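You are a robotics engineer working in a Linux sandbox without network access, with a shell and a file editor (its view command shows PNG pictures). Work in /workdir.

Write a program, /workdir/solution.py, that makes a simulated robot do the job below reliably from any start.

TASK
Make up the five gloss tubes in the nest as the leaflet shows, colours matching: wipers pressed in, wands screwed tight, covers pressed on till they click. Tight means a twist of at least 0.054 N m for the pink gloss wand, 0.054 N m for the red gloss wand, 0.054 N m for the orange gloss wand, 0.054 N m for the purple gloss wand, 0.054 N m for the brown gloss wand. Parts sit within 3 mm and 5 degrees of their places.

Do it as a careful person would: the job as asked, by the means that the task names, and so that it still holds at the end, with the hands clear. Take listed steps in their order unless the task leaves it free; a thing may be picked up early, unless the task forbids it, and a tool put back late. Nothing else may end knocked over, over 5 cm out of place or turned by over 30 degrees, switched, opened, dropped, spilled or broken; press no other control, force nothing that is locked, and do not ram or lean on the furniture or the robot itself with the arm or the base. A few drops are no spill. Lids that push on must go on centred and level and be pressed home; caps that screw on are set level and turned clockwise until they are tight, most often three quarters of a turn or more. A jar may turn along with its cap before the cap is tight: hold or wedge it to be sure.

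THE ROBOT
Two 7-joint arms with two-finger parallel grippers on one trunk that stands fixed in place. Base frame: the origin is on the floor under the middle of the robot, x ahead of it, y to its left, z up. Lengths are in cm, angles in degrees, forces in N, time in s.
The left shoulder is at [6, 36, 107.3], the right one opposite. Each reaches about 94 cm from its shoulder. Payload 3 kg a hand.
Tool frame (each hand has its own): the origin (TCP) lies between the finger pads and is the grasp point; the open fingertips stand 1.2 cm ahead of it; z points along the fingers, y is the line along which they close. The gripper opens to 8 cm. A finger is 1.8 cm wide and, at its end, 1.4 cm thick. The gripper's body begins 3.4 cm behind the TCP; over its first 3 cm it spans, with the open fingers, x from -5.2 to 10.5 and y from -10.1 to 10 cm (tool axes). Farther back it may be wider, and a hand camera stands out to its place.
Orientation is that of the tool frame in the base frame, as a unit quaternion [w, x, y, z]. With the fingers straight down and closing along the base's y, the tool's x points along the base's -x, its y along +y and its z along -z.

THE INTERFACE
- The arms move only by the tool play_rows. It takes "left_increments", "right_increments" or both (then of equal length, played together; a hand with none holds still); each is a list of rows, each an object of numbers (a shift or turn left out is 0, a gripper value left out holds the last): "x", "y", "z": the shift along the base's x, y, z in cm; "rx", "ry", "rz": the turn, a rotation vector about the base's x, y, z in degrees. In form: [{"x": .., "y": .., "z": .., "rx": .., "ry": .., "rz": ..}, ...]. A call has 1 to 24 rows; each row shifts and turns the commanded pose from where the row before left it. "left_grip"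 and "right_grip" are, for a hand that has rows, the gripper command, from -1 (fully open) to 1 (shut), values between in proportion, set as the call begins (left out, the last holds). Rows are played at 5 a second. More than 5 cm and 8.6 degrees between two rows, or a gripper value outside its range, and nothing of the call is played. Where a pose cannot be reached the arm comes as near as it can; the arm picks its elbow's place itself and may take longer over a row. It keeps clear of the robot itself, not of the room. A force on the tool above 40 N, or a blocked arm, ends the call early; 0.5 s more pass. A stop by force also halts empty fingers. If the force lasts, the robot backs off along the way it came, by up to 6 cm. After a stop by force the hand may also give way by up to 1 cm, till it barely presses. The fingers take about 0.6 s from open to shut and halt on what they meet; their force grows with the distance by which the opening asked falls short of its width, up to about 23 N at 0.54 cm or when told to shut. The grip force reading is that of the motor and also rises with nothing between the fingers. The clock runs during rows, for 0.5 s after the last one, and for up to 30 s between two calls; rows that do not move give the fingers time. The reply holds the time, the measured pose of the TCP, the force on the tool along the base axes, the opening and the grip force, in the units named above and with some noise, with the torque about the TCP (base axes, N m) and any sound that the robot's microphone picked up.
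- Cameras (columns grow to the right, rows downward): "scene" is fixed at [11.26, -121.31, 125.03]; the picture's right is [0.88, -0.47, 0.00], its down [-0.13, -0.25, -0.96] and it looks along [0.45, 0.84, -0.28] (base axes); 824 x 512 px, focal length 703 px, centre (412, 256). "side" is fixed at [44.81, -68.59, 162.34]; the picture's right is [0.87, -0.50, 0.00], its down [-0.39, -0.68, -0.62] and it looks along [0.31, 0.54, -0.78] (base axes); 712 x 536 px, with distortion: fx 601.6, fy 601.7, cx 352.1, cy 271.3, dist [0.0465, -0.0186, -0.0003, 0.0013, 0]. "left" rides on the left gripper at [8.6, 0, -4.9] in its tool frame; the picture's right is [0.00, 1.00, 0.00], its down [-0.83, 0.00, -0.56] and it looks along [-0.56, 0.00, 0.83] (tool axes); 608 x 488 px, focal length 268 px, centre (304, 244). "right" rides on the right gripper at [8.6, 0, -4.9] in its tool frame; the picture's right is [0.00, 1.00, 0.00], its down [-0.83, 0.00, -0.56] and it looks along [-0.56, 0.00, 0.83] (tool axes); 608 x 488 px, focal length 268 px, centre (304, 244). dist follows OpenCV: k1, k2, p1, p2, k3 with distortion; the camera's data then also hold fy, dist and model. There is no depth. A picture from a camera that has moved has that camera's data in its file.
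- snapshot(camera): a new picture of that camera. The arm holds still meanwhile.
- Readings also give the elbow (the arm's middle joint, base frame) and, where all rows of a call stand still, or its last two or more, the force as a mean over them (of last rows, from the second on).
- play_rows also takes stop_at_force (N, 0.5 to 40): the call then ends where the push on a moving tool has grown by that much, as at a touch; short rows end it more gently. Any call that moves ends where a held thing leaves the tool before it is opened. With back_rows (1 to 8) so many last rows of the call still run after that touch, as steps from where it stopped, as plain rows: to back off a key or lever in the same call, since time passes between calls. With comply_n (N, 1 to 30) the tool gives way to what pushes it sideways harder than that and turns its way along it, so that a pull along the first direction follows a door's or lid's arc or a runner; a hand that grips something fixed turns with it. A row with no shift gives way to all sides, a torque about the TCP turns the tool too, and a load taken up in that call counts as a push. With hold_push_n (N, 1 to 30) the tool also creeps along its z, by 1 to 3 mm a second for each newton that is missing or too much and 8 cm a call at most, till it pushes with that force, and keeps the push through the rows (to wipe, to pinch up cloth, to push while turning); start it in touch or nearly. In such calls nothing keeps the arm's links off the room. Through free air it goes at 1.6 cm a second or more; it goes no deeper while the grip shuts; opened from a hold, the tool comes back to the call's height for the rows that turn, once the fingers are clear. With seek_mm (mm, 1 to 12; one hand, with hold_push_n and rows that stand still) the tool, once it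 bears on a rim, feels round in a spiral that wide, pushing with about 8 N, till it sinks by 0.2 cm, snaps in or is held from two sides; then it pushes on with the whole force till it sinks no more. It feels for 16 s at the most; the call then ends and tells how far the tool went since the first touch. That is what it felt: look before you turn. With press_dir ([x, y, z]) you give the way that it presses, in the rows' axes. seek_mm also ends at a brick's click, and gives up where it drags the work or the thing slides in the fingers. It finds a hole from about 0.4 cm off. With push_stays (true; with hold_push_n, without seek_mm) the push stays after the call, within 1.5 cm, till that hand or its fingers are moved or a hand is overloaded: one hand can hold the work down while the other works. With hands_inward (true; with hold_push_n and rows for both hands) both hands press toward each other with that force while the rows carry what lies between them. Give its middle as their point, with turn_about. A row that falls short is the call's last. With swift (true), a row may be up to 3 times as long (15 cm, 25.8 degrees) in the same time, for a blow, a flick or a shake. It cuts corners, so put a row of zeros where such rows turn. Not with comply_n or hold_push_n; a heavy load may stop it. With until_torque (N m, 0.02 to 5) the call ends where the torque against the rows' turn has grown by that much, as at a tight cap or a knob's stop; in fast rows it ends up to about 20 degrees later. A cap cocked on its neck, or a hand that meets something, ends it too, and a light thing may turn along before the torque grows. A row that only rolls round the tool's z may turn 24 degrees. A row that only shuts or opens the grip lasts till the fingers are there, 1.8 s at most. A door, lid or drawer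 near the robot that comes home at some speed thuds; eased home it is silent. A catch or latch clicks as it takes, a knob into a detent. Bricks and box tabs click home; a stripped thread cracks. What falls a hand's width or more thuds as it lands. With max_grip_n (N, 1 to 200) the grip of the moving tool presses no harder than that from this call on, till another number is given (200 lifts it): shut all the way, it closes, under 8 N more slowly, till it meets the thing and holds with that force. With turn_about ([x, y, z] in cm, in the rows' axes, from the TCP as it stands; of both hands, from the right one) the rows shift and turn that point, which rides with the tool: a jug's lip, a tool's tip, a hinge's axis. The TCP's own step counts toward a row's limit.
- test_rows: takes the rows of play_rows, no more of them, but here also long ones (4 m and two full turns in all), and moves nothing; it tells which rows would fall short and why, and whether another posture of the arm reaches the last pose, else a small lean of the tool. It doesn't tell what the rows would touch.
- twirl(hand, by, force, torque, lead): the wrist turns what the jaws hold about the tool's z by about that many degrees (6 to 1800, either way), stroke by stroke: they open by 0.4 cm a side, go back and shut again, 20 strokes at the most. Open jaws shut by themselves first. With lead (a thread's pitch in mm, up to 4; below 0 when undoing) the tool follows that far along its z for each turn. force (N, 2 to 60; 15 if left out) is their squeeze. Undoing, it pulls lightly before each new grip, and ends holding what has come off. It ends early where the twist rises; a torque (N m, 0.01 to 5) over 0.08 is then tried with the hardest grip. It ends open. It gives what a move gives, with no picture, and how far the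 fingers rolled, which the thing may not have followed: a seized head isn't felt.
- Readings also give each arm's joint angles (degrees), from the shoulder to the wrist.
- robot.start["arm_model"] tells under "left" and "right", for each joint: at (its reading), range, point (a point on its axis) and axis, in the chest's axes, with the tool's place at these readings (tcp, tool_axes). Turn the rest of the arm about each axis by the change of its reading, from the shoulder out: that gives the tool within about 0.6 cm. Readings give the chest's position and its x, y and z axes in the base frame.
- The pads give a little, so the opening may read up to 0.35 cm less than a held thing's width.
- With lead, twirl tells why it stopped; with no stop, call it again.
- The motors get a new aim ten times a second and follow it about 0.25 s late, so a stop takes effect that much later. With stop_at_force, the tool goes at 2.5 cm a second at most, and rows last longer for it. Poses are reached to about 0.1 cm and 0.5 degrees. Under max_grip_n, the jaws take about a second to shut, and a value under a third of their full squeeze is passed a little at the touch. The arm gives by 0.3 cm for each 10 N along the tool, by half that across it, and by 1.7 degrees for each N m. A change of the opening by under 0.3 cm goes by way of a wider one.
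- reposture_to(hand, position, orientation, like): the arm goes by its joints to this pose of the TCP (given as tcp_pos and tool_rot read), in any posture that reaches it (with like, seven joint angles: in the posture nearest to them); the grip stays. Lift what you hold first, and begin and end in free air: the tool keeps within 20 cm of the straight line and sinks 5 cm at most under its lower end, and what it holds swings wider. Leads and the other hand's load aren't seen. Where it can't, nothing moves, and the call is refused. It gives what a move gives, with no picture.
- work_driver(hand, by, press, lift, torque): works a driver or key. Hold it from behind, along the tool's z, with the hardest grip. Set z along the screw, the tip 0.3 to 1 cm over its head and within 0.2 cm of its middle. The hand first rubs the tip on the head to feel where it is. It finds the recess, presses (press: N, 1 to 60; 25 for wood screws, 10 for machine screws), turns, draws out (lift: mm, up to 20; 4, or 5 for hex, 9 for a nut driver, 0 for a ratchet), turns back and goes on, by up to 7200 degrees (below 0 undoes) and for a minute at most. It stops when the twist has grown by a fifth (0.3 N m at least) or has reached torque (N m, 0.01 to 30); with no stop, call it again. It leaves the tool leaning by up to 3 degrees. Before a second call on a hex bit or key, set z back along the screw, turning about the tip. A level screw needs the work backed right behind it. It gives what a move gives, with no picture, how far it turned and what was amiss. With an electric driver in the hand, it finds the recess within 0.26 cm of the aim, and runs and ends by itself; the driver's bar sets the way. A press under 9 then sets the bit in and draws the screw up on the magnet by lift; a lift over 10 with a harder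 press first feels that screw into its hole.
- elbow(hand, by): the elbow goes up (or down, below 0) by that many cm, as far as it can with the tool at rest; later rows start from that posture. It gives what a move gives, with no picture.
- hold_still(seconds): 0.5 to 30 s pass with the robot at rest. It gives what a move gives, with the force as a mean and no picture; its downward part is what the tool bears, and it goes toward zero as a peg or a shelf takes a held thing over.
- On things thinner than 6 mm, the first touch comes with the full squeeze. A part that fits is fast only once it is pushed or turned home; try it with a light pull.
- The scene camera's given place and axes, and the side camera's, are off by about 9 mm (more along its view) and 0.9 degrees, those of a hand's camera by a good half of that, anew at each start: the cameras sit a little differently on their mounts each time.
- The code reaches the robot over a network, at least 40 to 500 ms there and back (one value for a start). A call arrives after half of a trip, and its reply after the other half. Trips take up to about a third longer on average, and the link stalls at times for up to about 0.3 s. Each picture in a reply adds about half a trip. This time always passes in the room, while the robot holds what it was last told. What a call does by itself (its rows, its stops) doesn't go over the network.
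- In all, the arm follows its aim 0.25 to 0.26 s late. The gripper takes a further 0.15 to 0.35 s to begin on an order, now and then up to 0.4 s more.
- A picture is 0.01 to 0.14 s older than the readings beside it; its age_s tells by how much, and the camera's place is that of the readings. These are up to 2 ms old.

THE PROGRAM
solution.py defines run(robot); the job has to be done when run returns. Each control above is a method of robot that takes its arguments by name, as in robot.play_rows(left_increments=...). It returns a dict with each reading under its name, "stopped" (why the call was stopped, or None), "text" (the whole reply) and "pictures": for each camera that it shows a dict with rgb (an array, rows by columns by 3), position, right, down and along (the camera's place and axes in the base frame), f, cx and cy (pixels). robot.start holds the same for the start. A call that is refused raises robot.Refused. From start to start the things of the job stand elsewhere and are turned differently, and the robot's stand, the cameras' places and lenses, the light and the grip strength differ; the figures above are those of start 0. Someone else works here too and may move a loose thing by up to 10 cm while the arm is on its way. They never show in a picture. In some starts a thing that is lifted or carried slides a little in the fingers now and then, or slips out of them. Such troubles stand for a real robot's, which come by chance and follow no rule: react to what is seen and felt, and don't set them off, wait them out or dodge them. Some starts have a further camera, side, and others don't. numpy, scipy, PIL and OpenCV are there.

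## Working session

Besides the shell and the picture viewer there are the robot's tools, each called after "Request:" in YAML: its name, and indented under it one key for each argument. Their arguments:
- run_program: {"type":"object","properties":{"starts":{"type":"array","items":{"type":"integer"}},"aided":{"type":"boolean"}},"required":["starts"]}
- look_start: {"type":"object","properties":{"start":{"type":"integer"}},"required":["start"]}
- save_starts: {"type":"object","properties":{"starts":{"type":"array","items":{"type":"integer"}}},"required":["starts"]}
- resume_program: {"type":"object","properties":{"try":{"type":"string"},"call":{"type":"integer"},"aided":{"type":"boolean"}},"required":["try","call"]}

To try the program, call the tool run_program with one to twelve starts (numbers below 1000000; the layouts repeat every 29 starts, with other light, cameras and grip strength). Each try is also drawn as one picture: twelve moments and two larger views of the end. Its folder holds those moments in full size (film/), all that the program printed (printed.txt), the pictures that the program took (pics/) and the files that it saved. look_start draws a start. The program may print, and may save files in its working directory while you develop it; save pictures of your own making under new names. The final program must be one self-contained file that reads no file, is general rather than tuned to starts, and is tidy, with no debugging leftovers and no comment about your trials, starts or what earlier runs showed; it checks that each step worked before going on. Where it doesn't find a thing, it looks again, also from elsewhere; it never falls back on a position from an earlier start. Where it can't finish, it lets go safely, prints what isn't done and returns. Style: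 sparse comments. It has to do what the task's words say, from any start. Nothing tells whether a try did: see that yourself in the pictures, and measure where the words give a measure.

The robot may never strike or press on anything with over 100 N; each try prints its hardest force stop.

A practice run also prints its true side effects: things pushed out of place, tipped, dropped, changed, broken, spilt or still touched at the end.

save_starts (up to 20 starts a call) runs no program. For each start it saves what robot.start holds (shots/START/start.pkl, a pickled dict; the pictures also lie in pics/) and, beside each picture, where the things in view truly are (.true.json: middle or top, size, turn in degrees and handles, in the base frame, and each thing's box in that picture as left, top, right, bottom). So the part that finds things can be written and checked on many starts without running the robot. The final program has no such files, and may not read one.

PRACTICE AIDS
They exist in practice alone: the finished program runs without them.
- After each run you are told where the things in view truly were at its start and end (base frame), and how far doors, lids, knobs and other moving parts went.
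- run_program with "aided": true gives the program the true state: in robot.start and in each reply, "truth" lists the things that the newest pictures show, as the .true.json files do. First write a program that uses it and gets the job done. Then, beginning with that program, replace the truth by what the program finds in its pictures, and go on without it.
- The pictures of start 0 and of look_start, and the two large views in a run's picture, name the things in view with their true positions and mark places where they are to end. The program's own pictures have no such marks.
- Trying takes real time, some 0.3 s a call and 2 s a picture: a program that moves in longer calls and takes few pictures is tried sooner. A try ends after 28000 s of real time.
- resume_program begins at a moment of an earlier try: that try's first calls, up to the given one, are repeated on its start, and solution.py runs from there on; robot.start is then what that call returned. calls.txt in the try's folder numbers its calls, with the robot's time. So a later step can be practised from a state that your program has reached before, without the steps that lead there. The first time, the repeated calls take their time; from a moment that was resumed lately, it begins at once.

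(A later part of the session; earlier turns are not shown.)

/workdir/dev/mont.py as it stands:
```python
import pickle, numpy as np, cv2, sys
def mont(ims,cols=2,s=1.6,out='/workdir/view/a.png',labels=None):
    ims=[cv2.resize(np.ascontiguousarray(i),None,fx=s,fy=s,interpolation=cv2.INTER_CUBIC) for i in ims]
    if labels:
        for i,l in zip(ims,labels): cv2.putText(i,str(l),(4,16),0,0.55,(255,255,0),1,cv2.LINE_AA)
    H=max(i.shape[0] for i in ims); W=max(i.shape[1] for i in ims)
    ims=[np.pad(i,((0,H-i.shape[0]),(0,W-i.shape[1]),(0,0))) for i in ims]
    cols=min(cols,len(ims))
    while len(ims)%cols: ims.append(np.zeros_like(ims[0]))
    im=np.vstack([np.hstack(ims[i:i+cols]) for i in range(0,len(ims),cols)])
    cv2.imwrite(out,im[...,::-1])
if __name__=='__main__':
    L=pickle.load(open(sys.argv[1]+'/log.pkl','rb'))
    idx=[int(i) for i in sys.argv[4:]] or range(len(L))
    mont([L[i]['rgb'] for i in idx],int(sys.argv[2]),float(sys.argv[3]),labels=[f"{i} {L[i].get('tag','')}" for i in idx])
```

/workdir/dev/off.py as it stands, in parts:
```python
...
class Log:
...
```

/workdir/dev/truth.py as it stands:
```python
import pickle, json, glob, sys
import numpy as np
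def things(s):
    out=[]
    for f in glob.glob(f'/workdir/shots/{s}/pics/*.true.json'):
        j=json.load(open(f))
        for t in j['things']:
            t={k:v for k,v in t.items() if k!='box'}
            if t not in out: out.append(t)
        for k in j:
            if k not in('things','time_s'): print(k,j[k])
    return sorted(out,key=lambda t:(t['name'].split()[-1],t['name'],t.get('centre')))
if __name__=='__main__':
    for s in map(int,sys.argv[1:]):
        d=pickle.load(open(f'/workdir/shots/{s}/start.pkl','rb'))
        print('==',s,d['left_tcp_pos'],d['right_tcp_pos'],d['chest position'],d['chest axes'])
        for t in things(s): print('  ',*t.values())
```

```bash
cd /workdir && cat dev/tail.py dev/off.py dev/tr.py; ls runs | tail -14; cat runs/031_start105*/printed.txt | head -40
```

```text
# ======== development wrappers
import pickle as _pk, time as _time, traceback as _tb
np.set_printoptions(precision=2, suppress=True, linewidth=200)
_LOG, _EV, _N, _CTX, _TRUTH, _OUT = [], [], [0], [''], {}, open('trace.txt', 'w')
def _say(*a):
    print(*a, file=_OUT); _OUT.flush()
_call = Arm.call
def _c(self, control, **k):
    _N[0] += 1
    r = _call(self, control, **k)
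    _loads = [str(a.load) for a in _JOB[0].arms]
    for t in r.get('truth') or []:
        n = t['name'].replace(' gloss', '')
        if n != 'wiper':
            o = _TRUTH.get(n); _TRUTH[n] = t
            if o and n not in _loads and (np.abs(np.subtract(o['centre'], t['centre'])).max() > .25 or abs(o['tilt'] - t['tilt']) > 4):
                _say(f"!MOVED #{_N[0]} {n} {o['centre']} {o['tilt']} -> {t['centre']} {t['tilt']}")
    W = [t for t in r.get('truth') or [] if t['name'] == 'wiper']
    if W:
        t = min(W, key=lambda t: np.linalg.norm(self.pose.pos - t['centre']))
        _TRUTH.pop('white wiper', None)
        if self.load and np.linalg.norm(self.pose.pos - t['centre']) < 2.3: _TRUTH['white wiper'] = t
    if control == 'snapshot':
        p = dict(r['pictures'][k['camera']]); p['rgb'] = cv2.imencode('.png', p['rgb'])[1]
        j = _JOB[0]
        _LOG.append(dict(p, cam=k['camera'], tag=_CTX[0], n=_N[0], mount=self.mount.copy(), white=self.white.copy(),
                         board=j.board and (j.board.pos, j.board.yaw),
                         held=self.load and (str(self.load), self.held.pos, self.held.lean),
                         parts=[(str(q), q.pose and (q.pose.pos, q.pose.yaw, q.pose.lean), q.slot) for q in j.parts],
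                         readings={a: b for a, b in self.readings.items() if a not in ('pictures', 'text')}))
        _say(f'   #{_N[0]} pic {len(_LOG) - 1}')
    elif control == 'hold_still':
        _say(f'   #{_N[0]} still', self.readings[self.name + '_torque'])
    elif control == 'test_rows':
        if 'short' in r['text']: _say(f'   #{_N[0]} test', r['text'][:200])
    else:
        h = self.name; R = self.readings
        extra = [l for l in r['text'].split('\n') if not l.startswith(('left_', 'right_', 'chest', 'time')) and 'joints allow' not in l]
        opts = {a: b for a, b in k.items() if 'incr' not in a and a != 'hand'}
        inh = ''
        if self.load and str(self.load) in _TRUTH:
            t = _TRUTH[str(self.load)]; inh = f"inhand {self.pose.into(t['centre']) - self.held.out(UP * self.load.kind.length / 2)} tilt {t['tilt']}"
        _say(f"   #{_N[0]} t{R['time']} {h[0]} {control[:5]} {len(k.get(h + '_increments', []))} {list(opts.values())} {self.pose.pos} {self.pose.yaw:.1f} {self.pose.lean:.1f} F{R[h + '_force']} T{R[h + '_torque'][2]} o{self.opening}", *extra, inh)
    return r
Arm.call = _c
_JOB = [None]
def _wrap(cls, name):
    f = getattr(cls, name)
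    def g(self, *a, **k):
        _JOB[0] = self
        old = _CTX[0]; _CTX[0] = name + ' ' + ' '.join(str(x) for x in a if isinstance(x, (Part, int)))
        d = ''
        for x in a:
            if isinstance(x, Plan):
                s, t = x.source.carrier(x.held), x.target.carrier(x.held)
                d = f'{x.arm.name} skew {x.skew} cost {x.cost:.1f} from {s.pos} {s.yaw:.0f} {s.lean:.0f} to {t.pos} {t.yaw:.0f} {t.lean:.0f}'
        if name not in ('measure', 'choose', 'fasten'): _say(f'>{_CTX[0]} {d}')
        before = a[0].pose if name == 'measure' else None
        lost = [p for p in self.parts if not p.pose]
        try:
            r = f(self, *a, **k)
        except Setback as e:
            _say(f'!{_CTX[0]}: {e}'); raise
        finally:
            _CTX[0] = old
        if name == 'measure' and r:
            p = a[0]; t = _TRUTH.get(str(p))
            _say(f'=measure {p} {r} agree {agreement(p, a[1], self.blockers(p, *a[2:])):.2f} at {p.pose.pos} {p.pose.yaw:.1f} {p.pose.lean:.1f} moved {p.pose.pos - before.pos} {p.pose.yaw - before.yaw:.1f}', f"err {p.pose.out(UP * p.kind.length / 2) - t['centre']}" if t else '')
        if name in ('press', 'screw', 'sight'): _say(f'={name} {np.round(np.float64(r), 2)}')
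        if name == 'identify':
            for p in lost: _say('=', p, p.pose and f'{self.board.into(p.pose.pos)} {p.pose.yaw:.0f} {p.pose.lean:.0f}')
        return r
    setattr(cls, name, g)
for _n in 'work find_board survey identify search pick insert put_down press screw measure plan_stopover put_back inspect choose fasten'.split():
    if hasattr(Job, _n): _wrap(Job, _n)
_pih = pose_in_hand
def pose_in_hand(part, held, views):
    r = _pih(part, held, views)
    if r is not held: _say(f'!SLID {part} {held.into(r.pos)} {r.lean - held.lean:.1f}')
    return r
_run = run
def run(robot):
    try:
        _run(robot)
    except Exception:
        _tb.print_exc(file=_OUT); print(_tb.format_exc()[-200:])
    print('fast', ''.join(str(sum(p.fast for p in _JOB[0].column(s))) for s in range(5)), 'cpu', round(_time.process_time()))
    _OUT.flush(); _pk.dump(_LOG, open('log.pkl', 'wb'))
import glob, sys, pickle, time, json
sys.path.insert(0,'/workdir/dev')
from mont import mont
for f in sorted(glob.glob('/workdir/src/*.py')): exec(compile(open(f).read(),f,'exec'))
np.set_printoptions(precision=2,suppress=True,linewidth=160)

from truth import things
def load(path):
    L=pickle.load(open(path+'/log.pkl','rb'))
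    readings=dict(L[0]['readings'])
    arms={n:Arm(None,n,readings) for n in('left','right')}
    views=[]
    for p in L:
        readings.update(p['readings']); v=View(p,arms[p['cam']]); v.rgb=p['rgb']; v.tag=p.get('tag',''); views.append(v)
    return L,arms,views
def true_things(L):
    out={}
    for p in L:
        for t in p['readings'].get('truth') or []:
            out[(t['name'],tuple(t['centre']) if t['name']=='wiper' else 0)]=t
    return list(out.values())
def true_board(T):
    r=[t for t in T if t['name']=='red gloss wand'][0]['centre']
    return np.array([r[0]+10,r[1]+21.5,75.9])
SURVEYS=[0,1,6,9,10,13,15,18,20,21,25,26]
KIND={k.name:k for k in KINDS}
def true_pose(t):
    k=KIND[t['name'].split()[-1]]
    p=Pose(t['centre'],t['yaw'],t['tilt']); return k,Pose(p.out((0,0,-k.length/2)),p.yaw,p.lean)
def prepared(s):
    L,arms,views=load(f'/workdir/runs/011_start{s}')
    b,m=calibrate(views,guess_board(views[:2]),[3,2,1.2,.6,.25,.12,.08])
    return L,arms,views,b
class _R: pass
def job_for(L,arms,b):
    r=_R(); r.start=L[0]['readings']; j=Job(r); j.arms=list(arms.values()); j.board=b; return j
def crop(v,part,R=40,z=3,bl=(),c=None):
    u,w=np.clip(v.project(part.middle if c is None else c),R,v.size-R).astype(int)
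    im=cv2.resize(v.rgb[w-R:w+R,u-R:u+R],None,fx=z,fy=z,interpolation=cv2.INTER_CUBIC)
    if part:
        for q in outline(v,part.kind,part.pose,bl)[1]: cv2.circle(im,tuple(np.round((q-(u-R,w-R)+.5)*z-.5).astype(int).tolist()),0,(0,255,0),1)
    return im
class Log:
    def __init__(s,run):
        s.L=pickle.load(open(f'/workdir/runs/{run}/log.pkl','rb'))
    def view(s,i):
        p=dict(s.L[i]); p['rgb']=cv2.imdecode(p['rgb'],1); a=Arm(None,p['cam'],dict(p['readings']))
        last=[q for q in s.L if q['cam']==p['cam']][-1]; a.mount,a.white=last['mount'],last['white']
        v=View(p,a); v.rgb=p['rgb']; v.tag=p['tag']; return v
    def job(s,i):
        p=s.L[i]; r=_R(); r.start=p['readings']; j=Job(r); j.board=Pose(*s.L[-1]['board'])
        for q,(n,pose,slot) in zip(j.parts,p['parts']): q.pose=pose and Pose(*pose); q.slot=slot
        return j
    def truth(s,i,name):
        T=[t for t in s.L[i]['readings'].get('truth') or [] if t['name'].replace(' gloss','')==name]
        return T[0] if T else None
    def find(s,tag): return [i for i,p in enumerate(s.L) if __import__('re').search(tag,p['tag'])]
def named(j,n): return [p for p in j.parts if str(p)==n][0]
def show_fit(v,part,bl,R=70,z=3):
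    im=crop(v,part,R,z,bl); u,w=np.clip(v.project(part.middle),R,v.size-R).astype(int)
    for m,c in((measure_outline,(255,255,0)),(measure_rims,(0,255,255))):
        for q in m(v,part,bl,.08)[1]: cv2.circle(im,tuple(np.round((q-(u-R,w-R)+.5)*z-.5).astype(int).tolist()),1,c,-1)
    return im
def saved_job(s):
    rd,b,ps=pickle.load(open(f'/workdir/dev/job{s}.pkl','rb')); r=_R(); r.start=rd; j=Job(r); j.board=Pose(*b)
    for p,q in zip(j.parts,ps): p.pose=Pose(*q)
    return j
import sys,re
# usage: tr.py run [section regex] [occurrence] ; without regex: summary
L=[l for l in open(f'/workdir/runs/{sys.argv[1]}/trace.txt').read().splitlines() if l]
def short(l):
    l=re.sub(r'stopped in row (\d+) \(\w+ hand\): the force on the tool changed by as much as was asked; the commanded pose[^;]*?(?= heard| inhand|$)',r'TOUCH\1',l)
    l=re.sub(r'stops so far: \d+, the hardest at \d+ N','',l).replace('play_ ','').replace('the commanded pose is now the measured one','').replace(', ',',')
    return re.sub(r' +',' ',l).replace('[ ','[').replace(' ]',']')[:int(__import__('os').environ.get('W',260))]
if len(sys.argv)==2:
    for l in L:
        if l[0] in '>!' or l.startswith('=measure'): print(short(l))
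elif sys.argv[2].isdigit():
    n=0
    for l in L:
        m=re.match(r' +#(\d+)',l)
        if m: n=int(m[1])
        if int(sys.argv[2])<=n<=int(sys.argv[3]): print(short(l))
else:
    n=0;on=False
    for l in L:
        if l[0]=='>':
            on=bool(re.search(sys.argv[2],l)); n+=on
            if len(sys.argv)>3: on=on and str(n) in sys.argv[3:]
        if on and not re.search(r'play_ 2 \[\]',l): print(short(l))
030_start65
030_start66
030_start68
030_start84
030_start87
030_start88
031_start102
031_start105
031_start107
031_start108
031_start109
031_start110
031_start116
031_start96
brown tube: it was not found
purple tube: it was not found
orange tube: it is no longer where it was
red tube: it was not found
pink tube: it is no longer where it was
brown tube: it was not found
purple tube: it was not found
orange tube: it was not found
red tube: it was not found
pink tube: it is no longer where it was
brown tube: it was not found
purple tube: it was not found
orange tube: it was not found
red tube: it was not found
pink tube: it is no longer where it was
brown tube: it was not found
purple tube: the fingers met something
orange tube: it was not found
red tube: it was not found
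pink tube: it is no longer where it was
Not done: pink tube, pink wiper, pink wand, pink cover, red tube, red wiper, red wand, red cover, orange tube, orange wiper, orange wand, orange cover, purple tube, purple wiper, purple wand, purple cover, brown tube, brown wiper, brown wand, brown cover.
fast 00000 cpu 2298
```

```bash
cd /workdir && head -120 runs/031_start105/trace.txt | cut -c1-200; python3 -c "
exec(open('dev/off.py').read())
g=Log('031_start105')
print(len(g.L)); 
for i in (0,2,5,17,18,19,20,30): print(i,g.L[i]['tag'],g.L[i]['board'],g.L[i]['cam'],g.L[i]['mount'],g.L[i]['white'])
for t in g.L[0]['readings']['truth']: print(t['name'],t['centre'])
"
```

```text
>work  
>find_board  
   #1 pic 0
   #2 pic 1
>survey  
   #4 t4.6 r play_ 12 [] [ 37.97 -50.16 110.08] 20.0 -0.0 F[0.2, -0.6, 1.2] T0.01 o7.99 
   #6 t8.2 l play_ 10 [0.25] [ 47.34   2.92 102.89] -0.0 -0.0 F[0.3, 0.1, 0.4] T0.0 o2.99 
   #7 pic 2
   #9 t11.8 l play_ 10 [0.25] [51.57 24.74 98.17] -0.1 14.9 F[0.0, -0.3, 0.5] T-0.02 o2.99 
   #10 pic 3
   #12 t15.7 l play_ 11 [0.25] [61.6  13.23 94.92] 49.9 0.2 F[0.4, -0.3, -0.4] T-0.02 o2.99 
   #13 pic 4
   #15 t19.6 l play_ 11 [0.25] [57.36 -3.93 91.03] -0.0 -15.1 F[-0.6, -0.8, -0.2] T-0.02 o2.99 
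   #16 pic 5
   #18 t24.4 l play_ 16 [0.25] [57.4  -3.   98.03] -90.1 9.9 F[-0.4, 0.1, 0.9] T0.01 o2.99 
   #19 pic 6
   #21 t28.7 l play_ 13 [0.25] [59.52 28.97 97.97] -89.8 -0.0 F[-0.1, -0.3, -0.3] T-0.01 o2.99 
   #22 pic 7
   #24 t33.4 l play_ 15 [0.25] [56.48 19.14 96.09] -170.0 -0.0 F[0.1, 0.1, -0.2] T-0.02 o2.99 
   #25 pic 8
   #27 t37.0 l play_ 10 [0.25] [59.33 -3.1  93.04] -179.6 22.0 F[0.4, 0.1, -0.5] T0.01 o2.99 
   #28 pic 9
   #30 t43.5 l play_ 24 [] [ 37.89  50.19 110.16] -20.1 -0.1 F[0.5, -0.1, 0.6] T-0.02 o2.99 
   #31 t44.5 l play_ 1 [] [ 37.9   50.17 110.16] -20.3 -0.1 F[-0.4, -0.3, -0.3] T0.02 o2.99 
   #33 t47.8 r play_ 11 [0.25] [ 47.19 -24.95 102.85] 0.2 0.2 F[-0.1, -1.4, 0.4] T0.02 o3.04 
   #34 pic 10
   #36 t51.5 r play_ 10 [0.25] [ 51.45 -46.97  98.06] -0.1 14.7 F[-0.1, 0.6, -0.4] T0.06 o3.04 
   #37 pic 11
   #39 t55.4 r play_ 11 [0.25] [ 61.61 -34.99  94.93] -49.9 0.0 F[0.4, -0.6, 1.1] T-0.02 o3.04 
   #40 pic 12
   #42 t59.2 r play_ 11 [0.25] [ 57.67 -17.91  91.21] 0.1 -14.9 F[0.5, 0.9, 0.0] T-0.01 o3.04 
   #43 pic 13
   #45 t64.1 r play_ 16 [0.25] [ 57.52 -18.98  98.16] 89.9 10.1 F[-0.1, 0.4, 0.1] T-0.01 o3.04 
   #46 pic 14
   #48 t68.4 r play_ 13 [0.25] [ 59.68 -51.33  98.18] 89.9 -0.1 F[-0.2, 0.5, 0.2] T0.01 o3.04 
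   #49 pic 15
   #51 t73.0 r play_ 15 [0.25] [ 56.5  -41.1   96.17] 169.9 -0.1 F[0.6, -0.5, 0.6] T-0.02 o3.04 
   #52 pic 16
   #54 t76.7 r play_ 10 [0.25] [ 59.43 -19.3   92.97] 179.9 21.6 F[0.0, -0.1, 0.1] T0.01 o3.04 
   #55 pic 17
>identify  
= pink tube [-9.48 36.85 -0.89] 70 0
= red tube None
= orange tube None
= purple tube None
= brown tube None
= white wiper None
= white wiper None
= white wiper None
= white wiper None
= white wiper None
= pink wand None
= red wand [37.46 50.24  5.22] 168 88
= orange wand None
= purple wand None
= brown wand None
= pink cover [  6.57 -34.74   0.  ] 0 0
= red cover [-14.98 -41.14  -0.9 ] 0 0
= orange cover [-13.02 -35.34  -0.41] 269 90
= purple cover None
= brown cover [ 10.45 -39.98  -0.91] 0 0
>search  
>survey  
   #57 t113.1 r play_ 24 [] [ 38.15 -49.87 110.35] 20.0 0.1 F[-0.3, 0.0, 0.9] T-0.02 o3.04 
   #58 t114.1 r play_ 1 [] [ 38.16 -49.87 110.34] 20.0 0.1 F[0.5, 0.0, -0.1] T0.01 o3.04 
   #60 t118.5 l play_ 16 [0.25] [ 44.22   6.16 102.37] -0.8 0.1 F[-0.1, 0.6, -0.1] T0.01 o2.99 
   #61 pic 18
   #63 t122.2 l play_ 10 [0.25] [48.73 27.9  97.56] -1.1 14.9 F[0.5, 0.1, -0.6] T0.0 o2.99 
   #64 pic 19
   #66 t126.0 l play_ 11 [0.25] [58.37 15.76 94.39] 49.2 0.2 F[0.4, 0.1, 0.9] T0.03 o2.99 
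   #67 pic 20
   #69 t129.9 l play_ 11 [0.25] [54.27 -1.14 90.42] -0.7 -14.8 F[-0.5, -0.2, 0.0] T-0.03 o2.99 
   #70 pic 21
   #72 t134.7 l play_ 16 [0.25] [54.3  -0.02 97.63] -91.1 9.9 F[0.9, 0.3, 0.6] T0.01 o2.99 
   #73 pic 22
   #75 t139.0 l play_ 13 [0.25] [56.91 32.08 97.19] -91.0 0.2 F[0.2, 0.5, 0.2] T0.01 o2.99 
   #76 pic 23
   #78 t143.4 l play_ 14 [0.25] [53.67 22.01 95.59] -170.9 0.1 F[-0.6, -0.3, -0.3] T0.03 o2.99 
   #79 pic 24
   #81 t147.1 l play_ 10 [0.25] [56.3   0.07 92.57] 178.9 21.8 F[0.0, 0.2, 0.2] T0.01 o2.99 
   #82 pic 25
   #84 t153.6 l play_ 24 [] [ 38.06  50.04 110.15] -19.9 0.0 F[0.2, 0.4, 0.7] T-0.01 o2.99 
   #85 t154.6 l play_ 1 [] [ 38.07  50.03 110.15] -19.9 0.0 F[-0.6, 0.5, -0.1] T-0.02 o2.99 
   #87 t158.2 r play_ 12 [0.25] [ 44.24 -21.77 102.32] -1.0 0.2 F[0.2, 0.0, 0.3] T0.0 o3.04 
   #88 pic 26
   #90 t161.8 r play_ 10 [0.25] [ 47.41 -44.06  97.93] -0.9 14.9 F[0.1, 0.5, 0.3] T0.03 o3.04 
   #91 pic 27
   #93 t165.7 r play_ 11 [0.25] [ 58.02 -31.88  93.97] -50.9 0.1 F[-1.1, -0.4, 0.0] T0.02 o3.04 
   #94 pic 28
   #96 t169.6 r play_ 11 [0.25] [ 54.07 -15.17  90.55] -0.9 -15.1 F[-0.2, -0.6, 0.7] T-0.02 o3.04 
   #97 pic 29
   #99 t174.4 r play_ 16 [0.25] [ 54.18 -15.91  97.44] 89.1 9.8 F[-0.4, -0.3, 0.0] T0.03 o3.04 
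   #100 pic 30
   #102 t178.7 r play_ 13 [0.25] [ 55.51 -48.15  97.55] 88.9 0.2 F[-0.2, -0.3, 0.0] T0.0 o3.04 
   #103 pic 31
   #105 t183.3 r play_ 15 [0.25] [ 52.87 -38.19  95.31] 169.4 0.2 F[0.6, -0.4, 0.6] T0.03 o3.04 
   #106 pic 32
   #108 t187.0 r play_ 10 [0.25] [ 56.01 -16.25  92.48] 179.2 22.1 F[0.6, 0.3, -0.5] T-0.01 o3.04 
   #109 pic 33
>identify  
= red tube None
= orange tube None
= purple tube None
= brown tube None
= white wiper [12.04 53.57 -0.41] 269 81
= white wiper [-17.94 -21.28  -0.42] 43 81
= white wiper None
= white wiper None
= white wiper None
= pink wand None
= orange wand [  7.16 -21.29   0.18] 218 6
= purple wand [ 17.19 -30.43  -4.3 ] 123 41
= brown wand None
= purple cover None
>survey  
   #111 t223.4 r play_ 24 [] [ 38.25 -50.03 110.34] 20.2 -0.0 F[0.9, -0.2, -0.1] T0.05 o3.04 
   #112 t224.4 r play_ 1 [] [ 38.25 -50.03 110.33] 20.2 -0.0 F[-0.2, -0.2, 1.0] T-0.02 o3.04 
   #114 t229.2 l play_ 18 [0.25] [ 47.52  -0.52 102.3 ] -0.6 -0.0 F[-0.1, 0.1, -0.6] T-0.04 o2.99 
   #115 pic 34
   #117 t232.8 l play_ 10 [0.25] [52.   21.32 97.37] -0.8 14.7 F[-0.1, 0.6, -1.2] T0.02 o2.99 
721
0 find_board  None left [0. 0. 0. 0. 0. 0.] [1. 1. 1.]
2 survey  (array([ 59.5, -11. ,  76. ]), 0.0) left [0. 0. 0. 0. 0. 0.] [1. 1. 1.]
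5 survey  (array([ 59.5, -11. ,  76. ]), 0.0) left [0. 0. 0. 0. 0. 0.] [1. 1. 1.]
17 survey  (array([ 59.5, -11. ,  76. ]), 0.0) right [0. 0. 0. 0. 0. 0.] [1. 1. 1.]
18 survey  (array([ 59.11, -10.82,  75.46]), -0.8644728365347105) left [-0.38 -0.18 -0.23 -0.27  0.19  1.08] [0.23 0.27 0.29]
19 survey  (array([ 59.11, -10.82,  75.46]), -0.8644728365347105) left [-0.38 -0.18 -0.23 -0.27  0.19  1.08] [0.23 0.27 0.29]
20 survey  (array([ 59.11, -10.82,  75.46]), -0.8644728365347105) left [-0.38 -0.18 -0.23 -0.27  0.19  1.08] [0.23 0.27 0.29]
30 survey  (array([ 59.11, -10.82,  75.46]), -0.8644728365347105) right [ 0.03 -0.27  1.47 -0.34  0.05  0.81] [0.37 0.39 0.41]
pink gloss tube [49.6, 26.1, 78.7]
red gloss tube [53.8, 5.7, 79.6]
orange gloss tube [74.5, 0.6, 78.1]
purple gloss tube [41.8, 13.0, 79.6]
brown gloss tube [38.0, 17.0, 78.7]
wiper [45.5, 18.5, 77.7]
pink gloss wand [60.5, -32.5, 80.2]
pink cover [65.2, -45.5, 77.6]
wiper [50.5, 18.5, 77.7]
red gloss wand [45.5, -32.5, 80.2]
red cover [43.4, -52.3, 76.7]
wiper [55.5, 18.5, 77.7]
orange gloss wand [65.5, -32.5, 80.2]
orange cover [45.3, -47.7, 76.1]
wiper [60.5, 18.5, 77.7]
purple gloss wand [50.5, -32.5, 80.2]
```

```bash
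cd /workdir && cat dev/mont.py; ls runs/031_start105 | head; python3 -c "
exec(open('dev/off.py').read())
g=Log('031_start105')
ims=[cv2.imdecode(g.L[i]['rgb'],1) for i in (0,1,2,3,10,11)]
im=np.vstack([np.hstack(ims[:3]),np.hstack(ims[3:])])
cv2.imwrite('view/a.png',im[...,::-1])
"; ls -d runs/*_start18 runs/*_start47 runs/*_start76 shots/18 shots/47 2>/dev/null
```

```text
import pickle, numpy as np, cv2, sys
def mont(ims,cols=2,s=1.6,out='/workdir/view/a.png',labels=None):
    ims=[cv2.resize(np.ascontiguousarray(i),None,fx=s,fy=s,interpolation=cv2.INTER_CUBIC) for i in ims]
    if labels:
        for i,l in zip(ims,labels): cv2.putText(i,str(l),(4,16),0,0.55,(255,255,0),1,cv2.LINE_AA)
    H=max(i.shape[0] for i in ims); W=max(i.shape[1] for i in ims)
    ims=[np.pad(i,((0,H-i.shape[0]),(0,W-i.shape[1]),(0,0))) for i in ims]
    cols=min(cols,len(ims))
    while len(ims)%cols: ims.append(np.zeros_like(ims[0]))
    im=np.vstack([np.hstack(ims[i:i+cols]) for i in range(0,len(ims),cols)])
    cv2.imwrite(out,im[...,::-1])
if __name__=='__main__':
    L=pickle.load(open(sys.argv[1]+'/log.pkl','rb'))
    idx=[int(i) for i in sys.argv[4:]] or range(len(L))
    mont([L[i]['rgb'] for i in idx],int(sys.argv[2]),float(sys.argv[3]),labels=[f"{i} {L[i].get('tag','')}" for i in idx])
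calls.txt
film
film.png
log.pkl
pics
printed.txt
solution.py
trace.txt
runs/011_start18
runs/013_start18
runs/015_start47
runs/017_start76
shots/18
```

View /workdir/view/a.png

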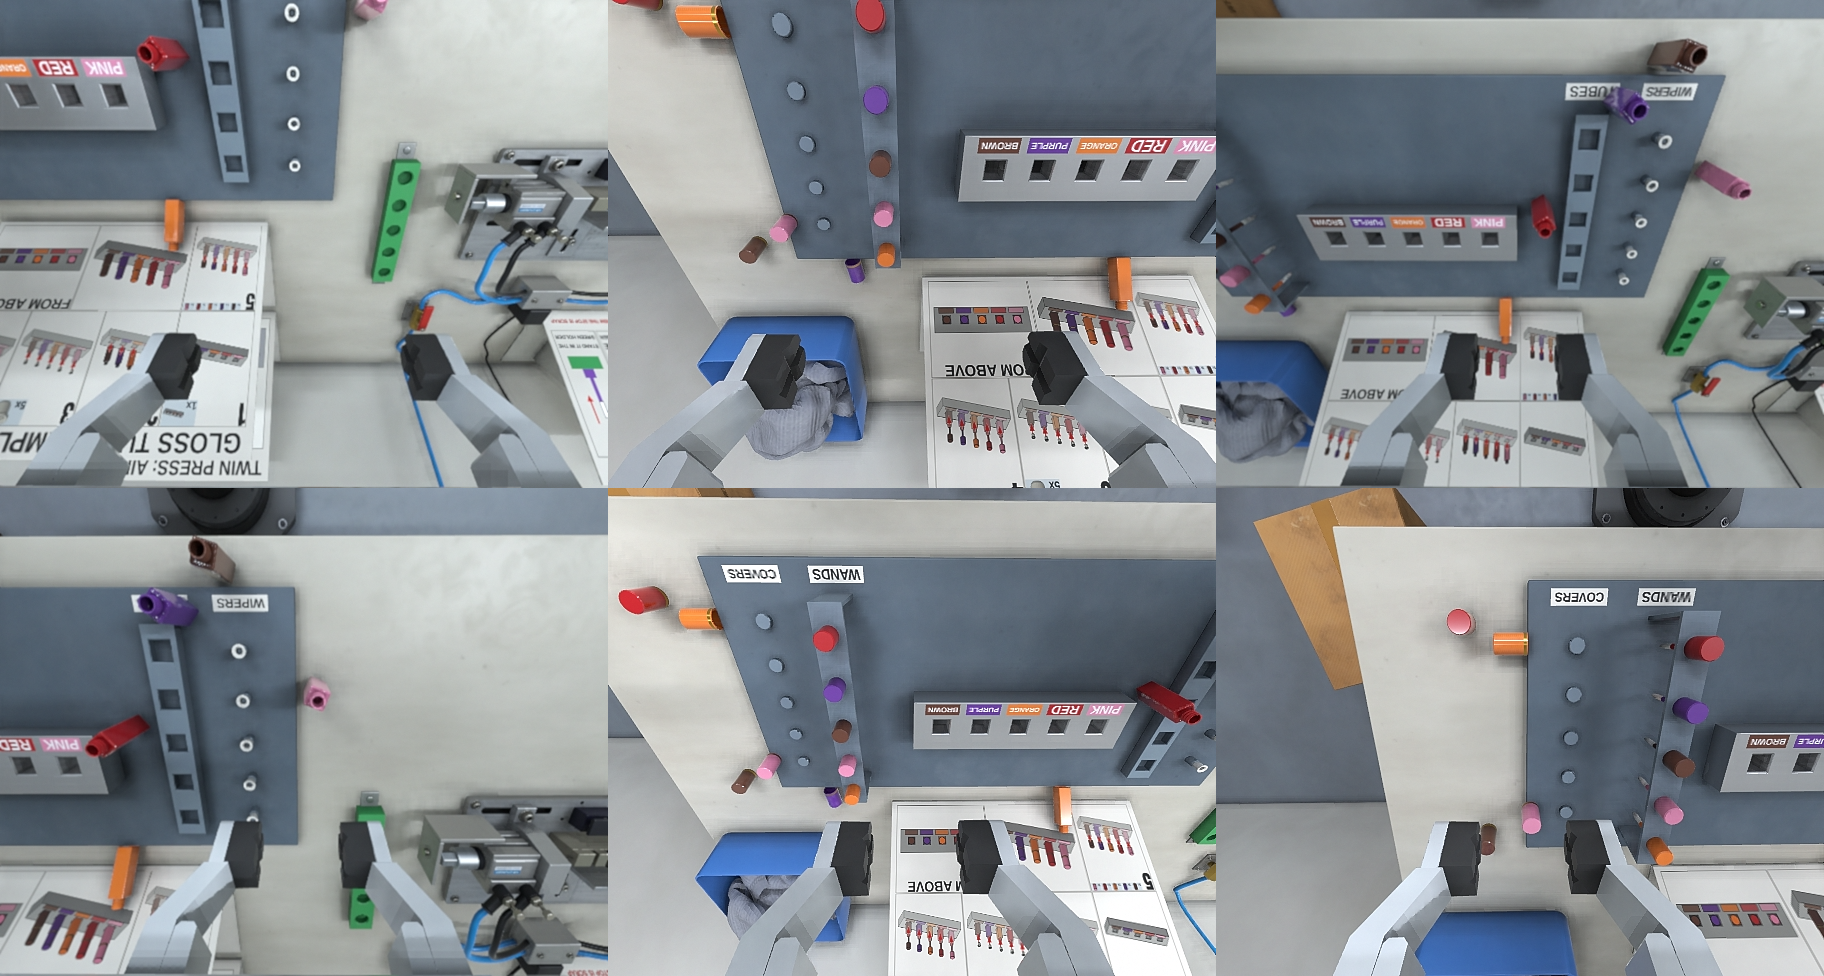

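```bash
cd /workdir && python3 -c "
exec(open('dev/off.py').read())
g=Log('031_start105')
print([t for t in g.L[0]['readings']['truth'] if 'orange gloss tube' in t['name']])
"; for r in 015_start47 017_start76; do grep -n "orange tube" runs/$r/trace.txt | head -8 | cut -c1-200; tail -2 runs/$r/printed.txt; done; cat src/40_find.py
```

```text
[{'name': 'orange gloss tube', 'centre': [74.5, 0.6, 78.1], 'size': [2.0, 2.0, 7.4], 'yaw': 90.0, 'tilt': 52, 'foot_top_z': [75.0, 81.2]}]
44:= orange tube [16.09 11.53 -0.09] 0 51
65:>plan_stopover orange tube 2 
66:>pick orange tube left cost 5.7 from [74.79  0.49 79.23] 0 -28 to [43.88 -7.69 77.57] -135 11
79:=measure orange tube True agree 0.94 at [71.64  0.5  75.76] 0.1 51.5 moved [-0.    0.01 -0.01] 0.1 err [ 0.03 -0.09 -0.04]
95:>pick orange tube left cost 11.8 from [43.56 -8.   77.59] -135 45 to [ 56.79 -11.04  81.73] -0 -45
106:=measure orange tube True agree 0.90 at [47.14 -4.34 76.85] -134.9 90.4 moved [-0.01  0.07  0.  ] 0.1 err [ 0.03 -0.06 -0.08]
114:>insert orange tube 2 left cost 11.8 from [43.56 -8.   77.59] -135 45 to [ 56.79 -11.04  81.73] -0 -45
128:>press orange tube 8 

fast 22222 cpu 38
48:= orange tube [16.08 11.54 -0.04] -0 52
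69:>plan_stopover orange tube 2 
70:>pick orange tube left cost 5.7 from [74.81  0.51 79.25] -0 -28 to [43.87 -3.62 77.6 ] -135 10
83:=measure orange tube True agree 0.97 at [71.64  0.53 75.84] -0.1 51.8 moved [ 0.04  0.   -0.01] 0.4 err [0.05 0.03 0.02]
99:>pick orange tube left cost 11.8 from [43.54 -3.95 77.63] -135 45 to [ 56.77 -10.99  81.76] -0 -45
110:=measure orange tube True agree 0.94 at [47.19 -0.44 76.92] -135.6 90.8 moved [ 0.05 -0.07  0.03] -0.5 err [-0.05 -0.03 -0.03]
118:>insert orange tube 2 left cost 11.8 from [43.54 -3.95 77.63] -135 45 to [ 56.77 -10.99  81.76] -0 -45
132:>press orange tube 8 
fast 44444 cpu 64


# ---------------------------------------------------------------- finding the parts

def balance_white(views, board):
    spots = board.out([(x, y, 0.01) for x in (-12, -8, 9, 13) for y in range(-34, 35, 2)])
    for arm in {view.arm for view in views}:
        colours = [view.sample(view.project(spots))[view.shows(spots)] for view in views if view.arm is arm]
        arm.white = np.median(np.concatenate(colours), 0) / BOARD_TINT


def outline(view, kind, pose, blockers):
    """The visible outline: points in the part's frame, their pixels and outward normals."""
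    hulls, pieces = [], []
    for solid in kind.solids:
        pixels = view.project(pose.out(solid))
        order = cv2.convexHull(pixels.astype(np.float32), returnPoints=False)[:, 0]
        sides = np.roll(pixels[order], -1, 0) - pixels[order]
        hulls.append((solid[order], pixels[order], sides, unit(sides[:, ::-1] * (1, -1))))
    for corners, pixels, sides, normals in hulls:
        run = np.r_[0, np.cumsum(np.linalg.norm(sides, axis=1))]
        spacing = max(2.0, run[-1] / 120)
        share, index = np.modf(np.interp(np.arange(spacing / 2, run[-1], spacing), run, np.arange(len(run))))
        share, index = share[:, None], index.astype(int)
        piece = np.c_[corners[index] * (1 - share) + np.roll(corners, -1, 0)[index] * share,
                      pixels[index] + sides[index] * share, normals[index]]
        for _, others, _, facing in hulls:
            if others is not pixels:
                piece = piece[(((piece[:, 3:5] + piece[:, 5:])[:, None] - others) * facing).sum(2).max(1) > 0]
        pieces.append(piece)
    rows = np.concatenate(pieces)
    points = pose.out(rows[:, :3])
    rows = rows[view.shows(points + 0.3 * unit(view.eye - points), blockers)]
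    return rows[:, :3], rows[:, 3:5], rows[:, 5:]


def best_views(views, point, blockers, count=8):
    around = point + 0.9 * np.r_[np.eye(3), -np.eye(3)]
    views = [view for view in views if view.shows(around, blockers).sum() >= 3]
    return sorted(views, key=lambda view: np.linalg.norm(view.eye - point))[:count]


def agreement(part, views, blockers, slack=0.15):
    """The share of the outline that shows as an edge, with the part's colour on its inside only."""
    steps = [np.zeros(4)]
    for view in views:
        _, pixels, normals = outline(view, part.kind, part.pose, blockers)
        if len(pixels):
            reach = normals * max(1.5, slack * view.focal / np.linalg.norm(view.eye - part.middle))
            inner, outer = view.sample(pixels - reach), view.sample(pixels + reach)
            edge = ramp(np.linalg.norm(inner - outer, axis=1) / np.linalg.norm(inner + outer + 0.01, axis=1), 0.07, 0.2)
            inner, outer = (view.sample(pixels + side * reach, view.silhouette(part)) for side in (-1, 1))
            if part.kind is WIPER:
                steps.append(np.tanh(np.maximum(inner - outer, 0)))
            else:
                steps.append(np.maximum(inner, edge * min(0.7, 3 * inner.mean())) - outer)
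    return float(np.concatenate(steps).mean())


def hollowness(part, views, blockers, top, radii):
    """Samples from -1 to 1 of how far one end of the part shows as a light ring around a dark hole."""
    height, facing = top * part.kind.length, part.pose.axes[:, 2] * (1 if top else -1)
    steps = [np.zeros(2)]
    for view in views:
        hole, ring = (part.pose.out(cylinder(radius, height, height)) for radius in radii)
        seen = view.shows(ring, blockers) & (unit(view.eye - ring) @ facing > 0.45)
        image = view.silhouette(part) if part.kind is WIPER else np.log(view.hsv[..., 2])
        dark, light = (view.sample(view.project(circle), image) for circle in (hole, ring))
        steps.append(np.tanh(2 * (light - dark))[seen])
    return np.concatenate(steps)


def likeness(part, views, blockers):
    """The agreement of a loose part, with what else speaks for its way up."""
    extra = 0.04 * (part.pose.lean in (0, 90))
    if part.kind is WIPER:
        extra = 0.4 * np.r_[hollowness(part, views, blockers, False, (0.2, 0.38)),
                            hollowness(part, views, blockers, True, (0.3, 0.54))].mean()
    return agreement(part, views, blockers) + extra


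def right_shade(part, views):
    """Orange and brown have nearly one hue; orange is the purer and the brighter."""
    points = np.concatenate([part.middle + (part.pose.out(part.kind.solids[0]) - part.middle) * k for k in (0.2, 0.5, 0.8)])
    _, saturation, value = np.percentile(np.hstack([view.hsv_at(points) for view in views]), 75, axis=1)
    vividness = 10 * (saturation - 0.86) + math.log(value)
    return {"orange": vividness > -0.2, "brown": vividness < 0.2}.get(part.colour, True)


def measure_outline(view, part, blockers, reach_cm):
    points, pixels, normals = outline(view, part.kind, part.pose, blockers)
    if not len(points):
        return points, pixels, normals
    reach = math.ceil(max(1.5, reach_cm * view.focal / np.linalg.norm(view.eye - part.middle)))
    offsets, colours = view.profiles(pixels, normals, reach)
    mask = view.profiles(pixels, normals, reach, view.silhouette(part))[1]
    step = np.clip(np.roll(mask, 8, 1) - np.roll(mask, -8, 1), 0, 1)
    strength = np.linalg.norm(slope(colours), axis=2)
    found, height, index = peaks(offsets, strength, step ** 2 / (1 + (offsets / reach) ** 2))
    rows = np.arange(len(step))
    clear = (height > 0.08 * np.linalg.norm(colours[rows, index], axis=1)) & (step[rows, index] > 0.4)
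    return points[clear], (pixels + found[:, None] * normals)[clear], normals[clear]


def measure_rims(view, part, blockers, reach_cm):
    points = np.concatenate([cylinder(radius, part.kind.length, 0)[:24] for radius in part.kind.rims])
    places = part.pose.out(points)
    points = points[view.shows(places, blockers) & (unit(view.eye - places) @ part.pose.axes[:, 2] > 0.4)]
    if not len(points):
        return points, points[:, :2], points[:, :2]
    pixels = view.project(part.pose.out(points))
    normals = unit(view.project(part.pose.out(points + 0.01 * np.cross(UP, points))) - pixels)[:, ::-1] * (1, -1)
    reach = math.ceil(max(1.0, reach_cm * view.focal / np.linalg.norm(view.eye - part.middle)))
    offsets, colours = view.profiles(pixels, normals, reach)
    found, height, index = peaks(offsets, np.linalg.norm(slope(colours), axis=2), 1 / (1 + 4 * (offsets / reach) ** 2))
    clear = height > 0.1 * np.linalg.norm(colours[np.arange(len(colours)), index], axis=1)
    return points[clear], (pixels + found[:, None] * normals)[clear], normals[clear]


def fit_part(part, views, blockers, freedom, reaches):
    """The part, moved onto its outlines; freedom's rows are likely changes of x, y, z, yaw and lean."""
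    start, amounts = np.r_[part.middle, part.pose.yaw, part.pose.lean], np.zeros(len(freedom))

    def moved(amounts):
        values = start + amounts @ freedom
        return part.centred(values[:3], *values[3:])

    def misfit(amounts, measured):
        pose = moved(amounts).pose
        return np.concatenate([((view.project(pose.out(points)) - pixels) * normals).sum(1)
                               for view, points, pixels, normals in measured] + [[0.0]])

    for reach in reaches:
        measures = (measure_outline, measure_rims) if reach < 0.15 else (measure_outline,)
        measured = [(view, *measure(view, moved(amounts), blockers, reach)) for view in views for measure in measures]
        for _ in range(4):
            errors = misfit(amounts, measured)
            slopes = np.array([misfit(amounts + 0.01 * row, measured) - errors for row in np.eye(len(freedom))]) / 0.01
            weighted = slopes / (1 + (errors / (0.4 + 4 * reach)) ** 2)
            amounts = amounts - np.linalg.solve(weighted @ slopes.T + 4 * np.eye(len(freedom)), weighted @ errors + 4 * amounts)
    return moved(amounts)


def freedom_of(part):
    if part.pose.plumb or part.kind is COVER and abs(part.pose.lean) == 90:
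        return np.diag([1.0, 1.0, 0.02, 20.0 * (part.kind is TUBE or not part.pose.plumb), 0.0])[:4]
    return np.diag([1.0, 1.0, 0.03, 20.0, 1.0] if part.kind is WIPER else [1.0, 1.0, 0.5, 20.0, 10.0])


def pose_in_hand(part, held, views):
    """Where the part now is in the fingers; the given pose, unless it has clearly slid."""
    down, grip = -views[-1].tool.axes[2], part.kind.grip * UP
    views, expected = [view.from_hand() for view in views], replace(part, pose=held)

    def slid(by, turn):
        return replace(part, pose=Pose(Pose(held.out(grip) + by, 0, held.lean + turn).out(-grip), 0, held.lean + turn))

    across = (0.04 + 0.3 * abs(down[0])) * np.cross(down, (0, 1, 0))
    freedom = np.array([np.r_[slid(by, turn).middle - expected.middle, 0, turn]
                        for by, turn in ((0.5 * down, 0), (across, 0), ((0, 0.05, 0), 0), (0, 4))])
    guesses = [slid(by * down, turn) for by in np.arange(-0.3, part.kind.slide, 0.3) for turn in (0, -6, 6, -14, 14, -25, 25)]
    guesses.sort(key=lambda guess: -agreement(guess, views, (), 0.15))
    fits = [fit_part(guess, views, (), freedom, (0.2, 0.15, 0.08, 0.05)) for guess in [expected] + guesses[:2]]
    best = max(fits, key=lambda fit: agreement(fit, views, (), 0.06))
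    clearly = agreement(best, views, (), 0.12) > agreement(expected, views, (), 0.12) + 0.12
    return best.pose if clearly and np.linalg.norm(best.pose.pos - held.pos) > 0.3 else held


def right_way_round(cover, views, blockers):
    """The cover, turned end for end if its gold band and its opening show at the other end."""
    ring = cylinder(COVER.width / 2, 0.27, COVER.length - 0.27)
    points, facing = cover.pose.out(ring), unit(ring * (1, 1, 0)) @ cover.pose.axes.T
    leads = [np.zeros(2)]
    for view in views:
        seen = view.shows(points, blockers) & ((unit(view.eye - points) * facing).sum(1) > 0.35)
        golden = ramp(wrap(view.hsv_at(points)[0] - COLOURS[cover.colour][0]), 0, 20).reshape(2, -1)
        leads.append((golden[0] - golden[1])[seen.reshape(2, -1).all(0)])
    bottom, top = (hollowness(cover, views, blockers, end, (0.4, 0.96)).mean() for end in (False, True))
    if 2 * np.concatenate(leads).mean() + bottom - top > (-0.45 if cover.pose.lean == 0 else 0):
        return cover
    return replace(cover, pose=Pose(cover.pose.out(COVER.length * UP), cover.pose.yaw + 180, 180 - cover.pose.lean))


def coloured_lumps(views, colour, board, known):
    """Lumps of space that have the colour in nearly every view, without the known boxes."""
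    cell, blockers = 0.5, furniture(board)
    grid = np.stack(np.meshgrid(*(np.arange(a, b, cell) for a, b in zip(*SEARCH)), indexing="ij"), -1)
    points = board.out(grid.reshape(len(grid), -1, 3)).astype(np.float32)
    hits = sum(cv2.remap(view.mask(COLOURS[colour]), view.project(points).astype(np.float32), None, cv2.INTER_NEAREST)
               for view in views)
    index = np.flatnonzero(hits > 1.9)
    points = points.reshape(-1, 3)[index]
    yes, votes = np.zeros(len(points)), np.zeros(len(points))
    for view in views:
        seen = np.flatnonzero(view.shows(points, blockers))
        hsv = view.hsv_at(points[seen])
        mine, others = tint(hsv, COLOURS[colour]), np.max([tint(hsv, COLOURS[name]) for name in COLOURS if name != colour], 0)
        yes[seen] += mine
        votes[seen] += mine + (1 - mine) * (1 - 0.8 * others)
    solid = (yes > 1.9) & (yes > 0.66 * votes)
    for box in blockers + known:
        solid[solid] = box.distance(points[solid]) > 0.3
    volume = np.zeros(grid.shape[:3], bool)
    volume.flat[index[solid]] = True
    labels, count = ndimage.label(volume)
    lumps = [points[labels.flat[index] == k + 1] for k in range(count)]
    return sorted((lump for lump in lumps if len(lump) * cell ** 3 > 1.5), key=len, reverse=True)[:8]


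def ends(lump):
    """What lies at either end of a lump that may be two parts side by side."""
    along = lump[:, :2] @ np.linalg.eigh(np.cov(lump[:, :2].T))[1][:, 1]
    return [lump[along < along.min() + 2.3], lump[along > along.max() - 2.3]] if np.ptp(along) > 3.2 else [lump]


def white_specks(views, board, known):
    """Small bright spots just above the ground, without the known boxes; each as a lump of one point."""
    grid = np.stack(np.meshgrid(*(np.arange(a, b, 0.2) for a, b in np.transpose(SEARCH)[:2]), 0.0, indexing="ij"), -1)[:, :, 0]
    for low, high in SUPPORTS:
        grid[((grid > low) & (grid < high))[..., :2].all(-1), 2] = high[2] + 1.0
    points, total, count = board.out(grid), 0.0, 1.0
    for view in views:
        _, saturation, value = cv2.split(view.sample(view.project(points), view.hsv))
        bright = ramp(ndimage.white_tophat(np.log(value), 9), 0.05, 0.4) * ramp(saturation, 0.4, 0.25)
        seen = view.shows(points, furniture(board)) & (np.linalg.norm(points - view.eye, axis=-1) < 45)
        total, count = total + seen * ndimage.gaussian_filter(bright, 1.8), count + seen
    spots = np.minimum(*(ndimage.white_tophat(total / count, bar) for bar in ((1, 11), (11, 1))))
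    tops = (spots == ndimage.maximum_filter(spots, 7)) & (spots > 0.12)
    found = points[tops][np.argsort(-spots[tops])]
    return [point[None] for point in found if all(box.distance(point) > 0.3 for box in known)][:8]


def poses_for(kind, lump, ground):
    """The ways a part of this kind could stand, lie or lean in the lump."""
    middle = lump.mean(0)
    turns = [(yaw, lean) for lean in kind.leans for yaw in (range(0, 360, 20) if 0 < lean < 180 else (0,))]
    if kind is TUBE:
        axis = np.linalg.eigh(np.cov(lump.T))[1][:, 2]
        turns += [(30, 0), (60, 0)]
        turns += [(math.degrees(math.atan2(y, x)), math.degrees(math.acos(z))) for x, y, z in (axis, -axis) if abs(z) < 0.98]
    body = np.concatenate(kind.solids if kind is WIPER else kind.solids[:1])
    poses = []
    for yaw, lean in turns:
        pose = Pose(Pose(middle, yaw, lean).out(-body.mean(0)), yaw, lean)
        heights = pose.out(body)[:, 2]
        sunk = ground(middle) - heights.min()
        poses.append(pose.raised(sunk) if abs(sunk) < max(1.2, 0.4 * np.ptp(heights)) else pose)
    return poses


def explain(part, lump, views, blockers, ground):
    """The part's best fit to the lump, and how well it agrees with the pictures."""
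    views = best_views(views, lump.mean(0), blockers)
    if not views:
        return 0.0, part
    guesses = [replace(part, pose=pose) for pose in poses_for(part.kind, lump, ground)]
    slack = min(0.45, part.kind.length / 6)
    guesses.sort(key=lambda guess: -agreement(guess, views[:4], blockers, slack))
    best_by_lean = [next(guess for guess in guesses if guess.pose.lean == lean) for lean in part.kind.leans]
    fits = [fit_part(guess, views, blockers, freedom_of(guess), (max(0.3, 1.6 * slack), 0.8 * slack, 0.15, 0.08))
            for guess in dict.fromkeys(guesses[:3] + best_by_lean)]
    score, best = max(((likeness(fit, views, blockers), fit) for fit in fits), key=lambda pair: pair[0])
    if not right_shade(best, views) or any(box.distance(best.middle) < 0.3 for box in blockers):
        return 0.0, best
    return score, right_way_round(best, views, blockers) if part.kind is COVER else best
```

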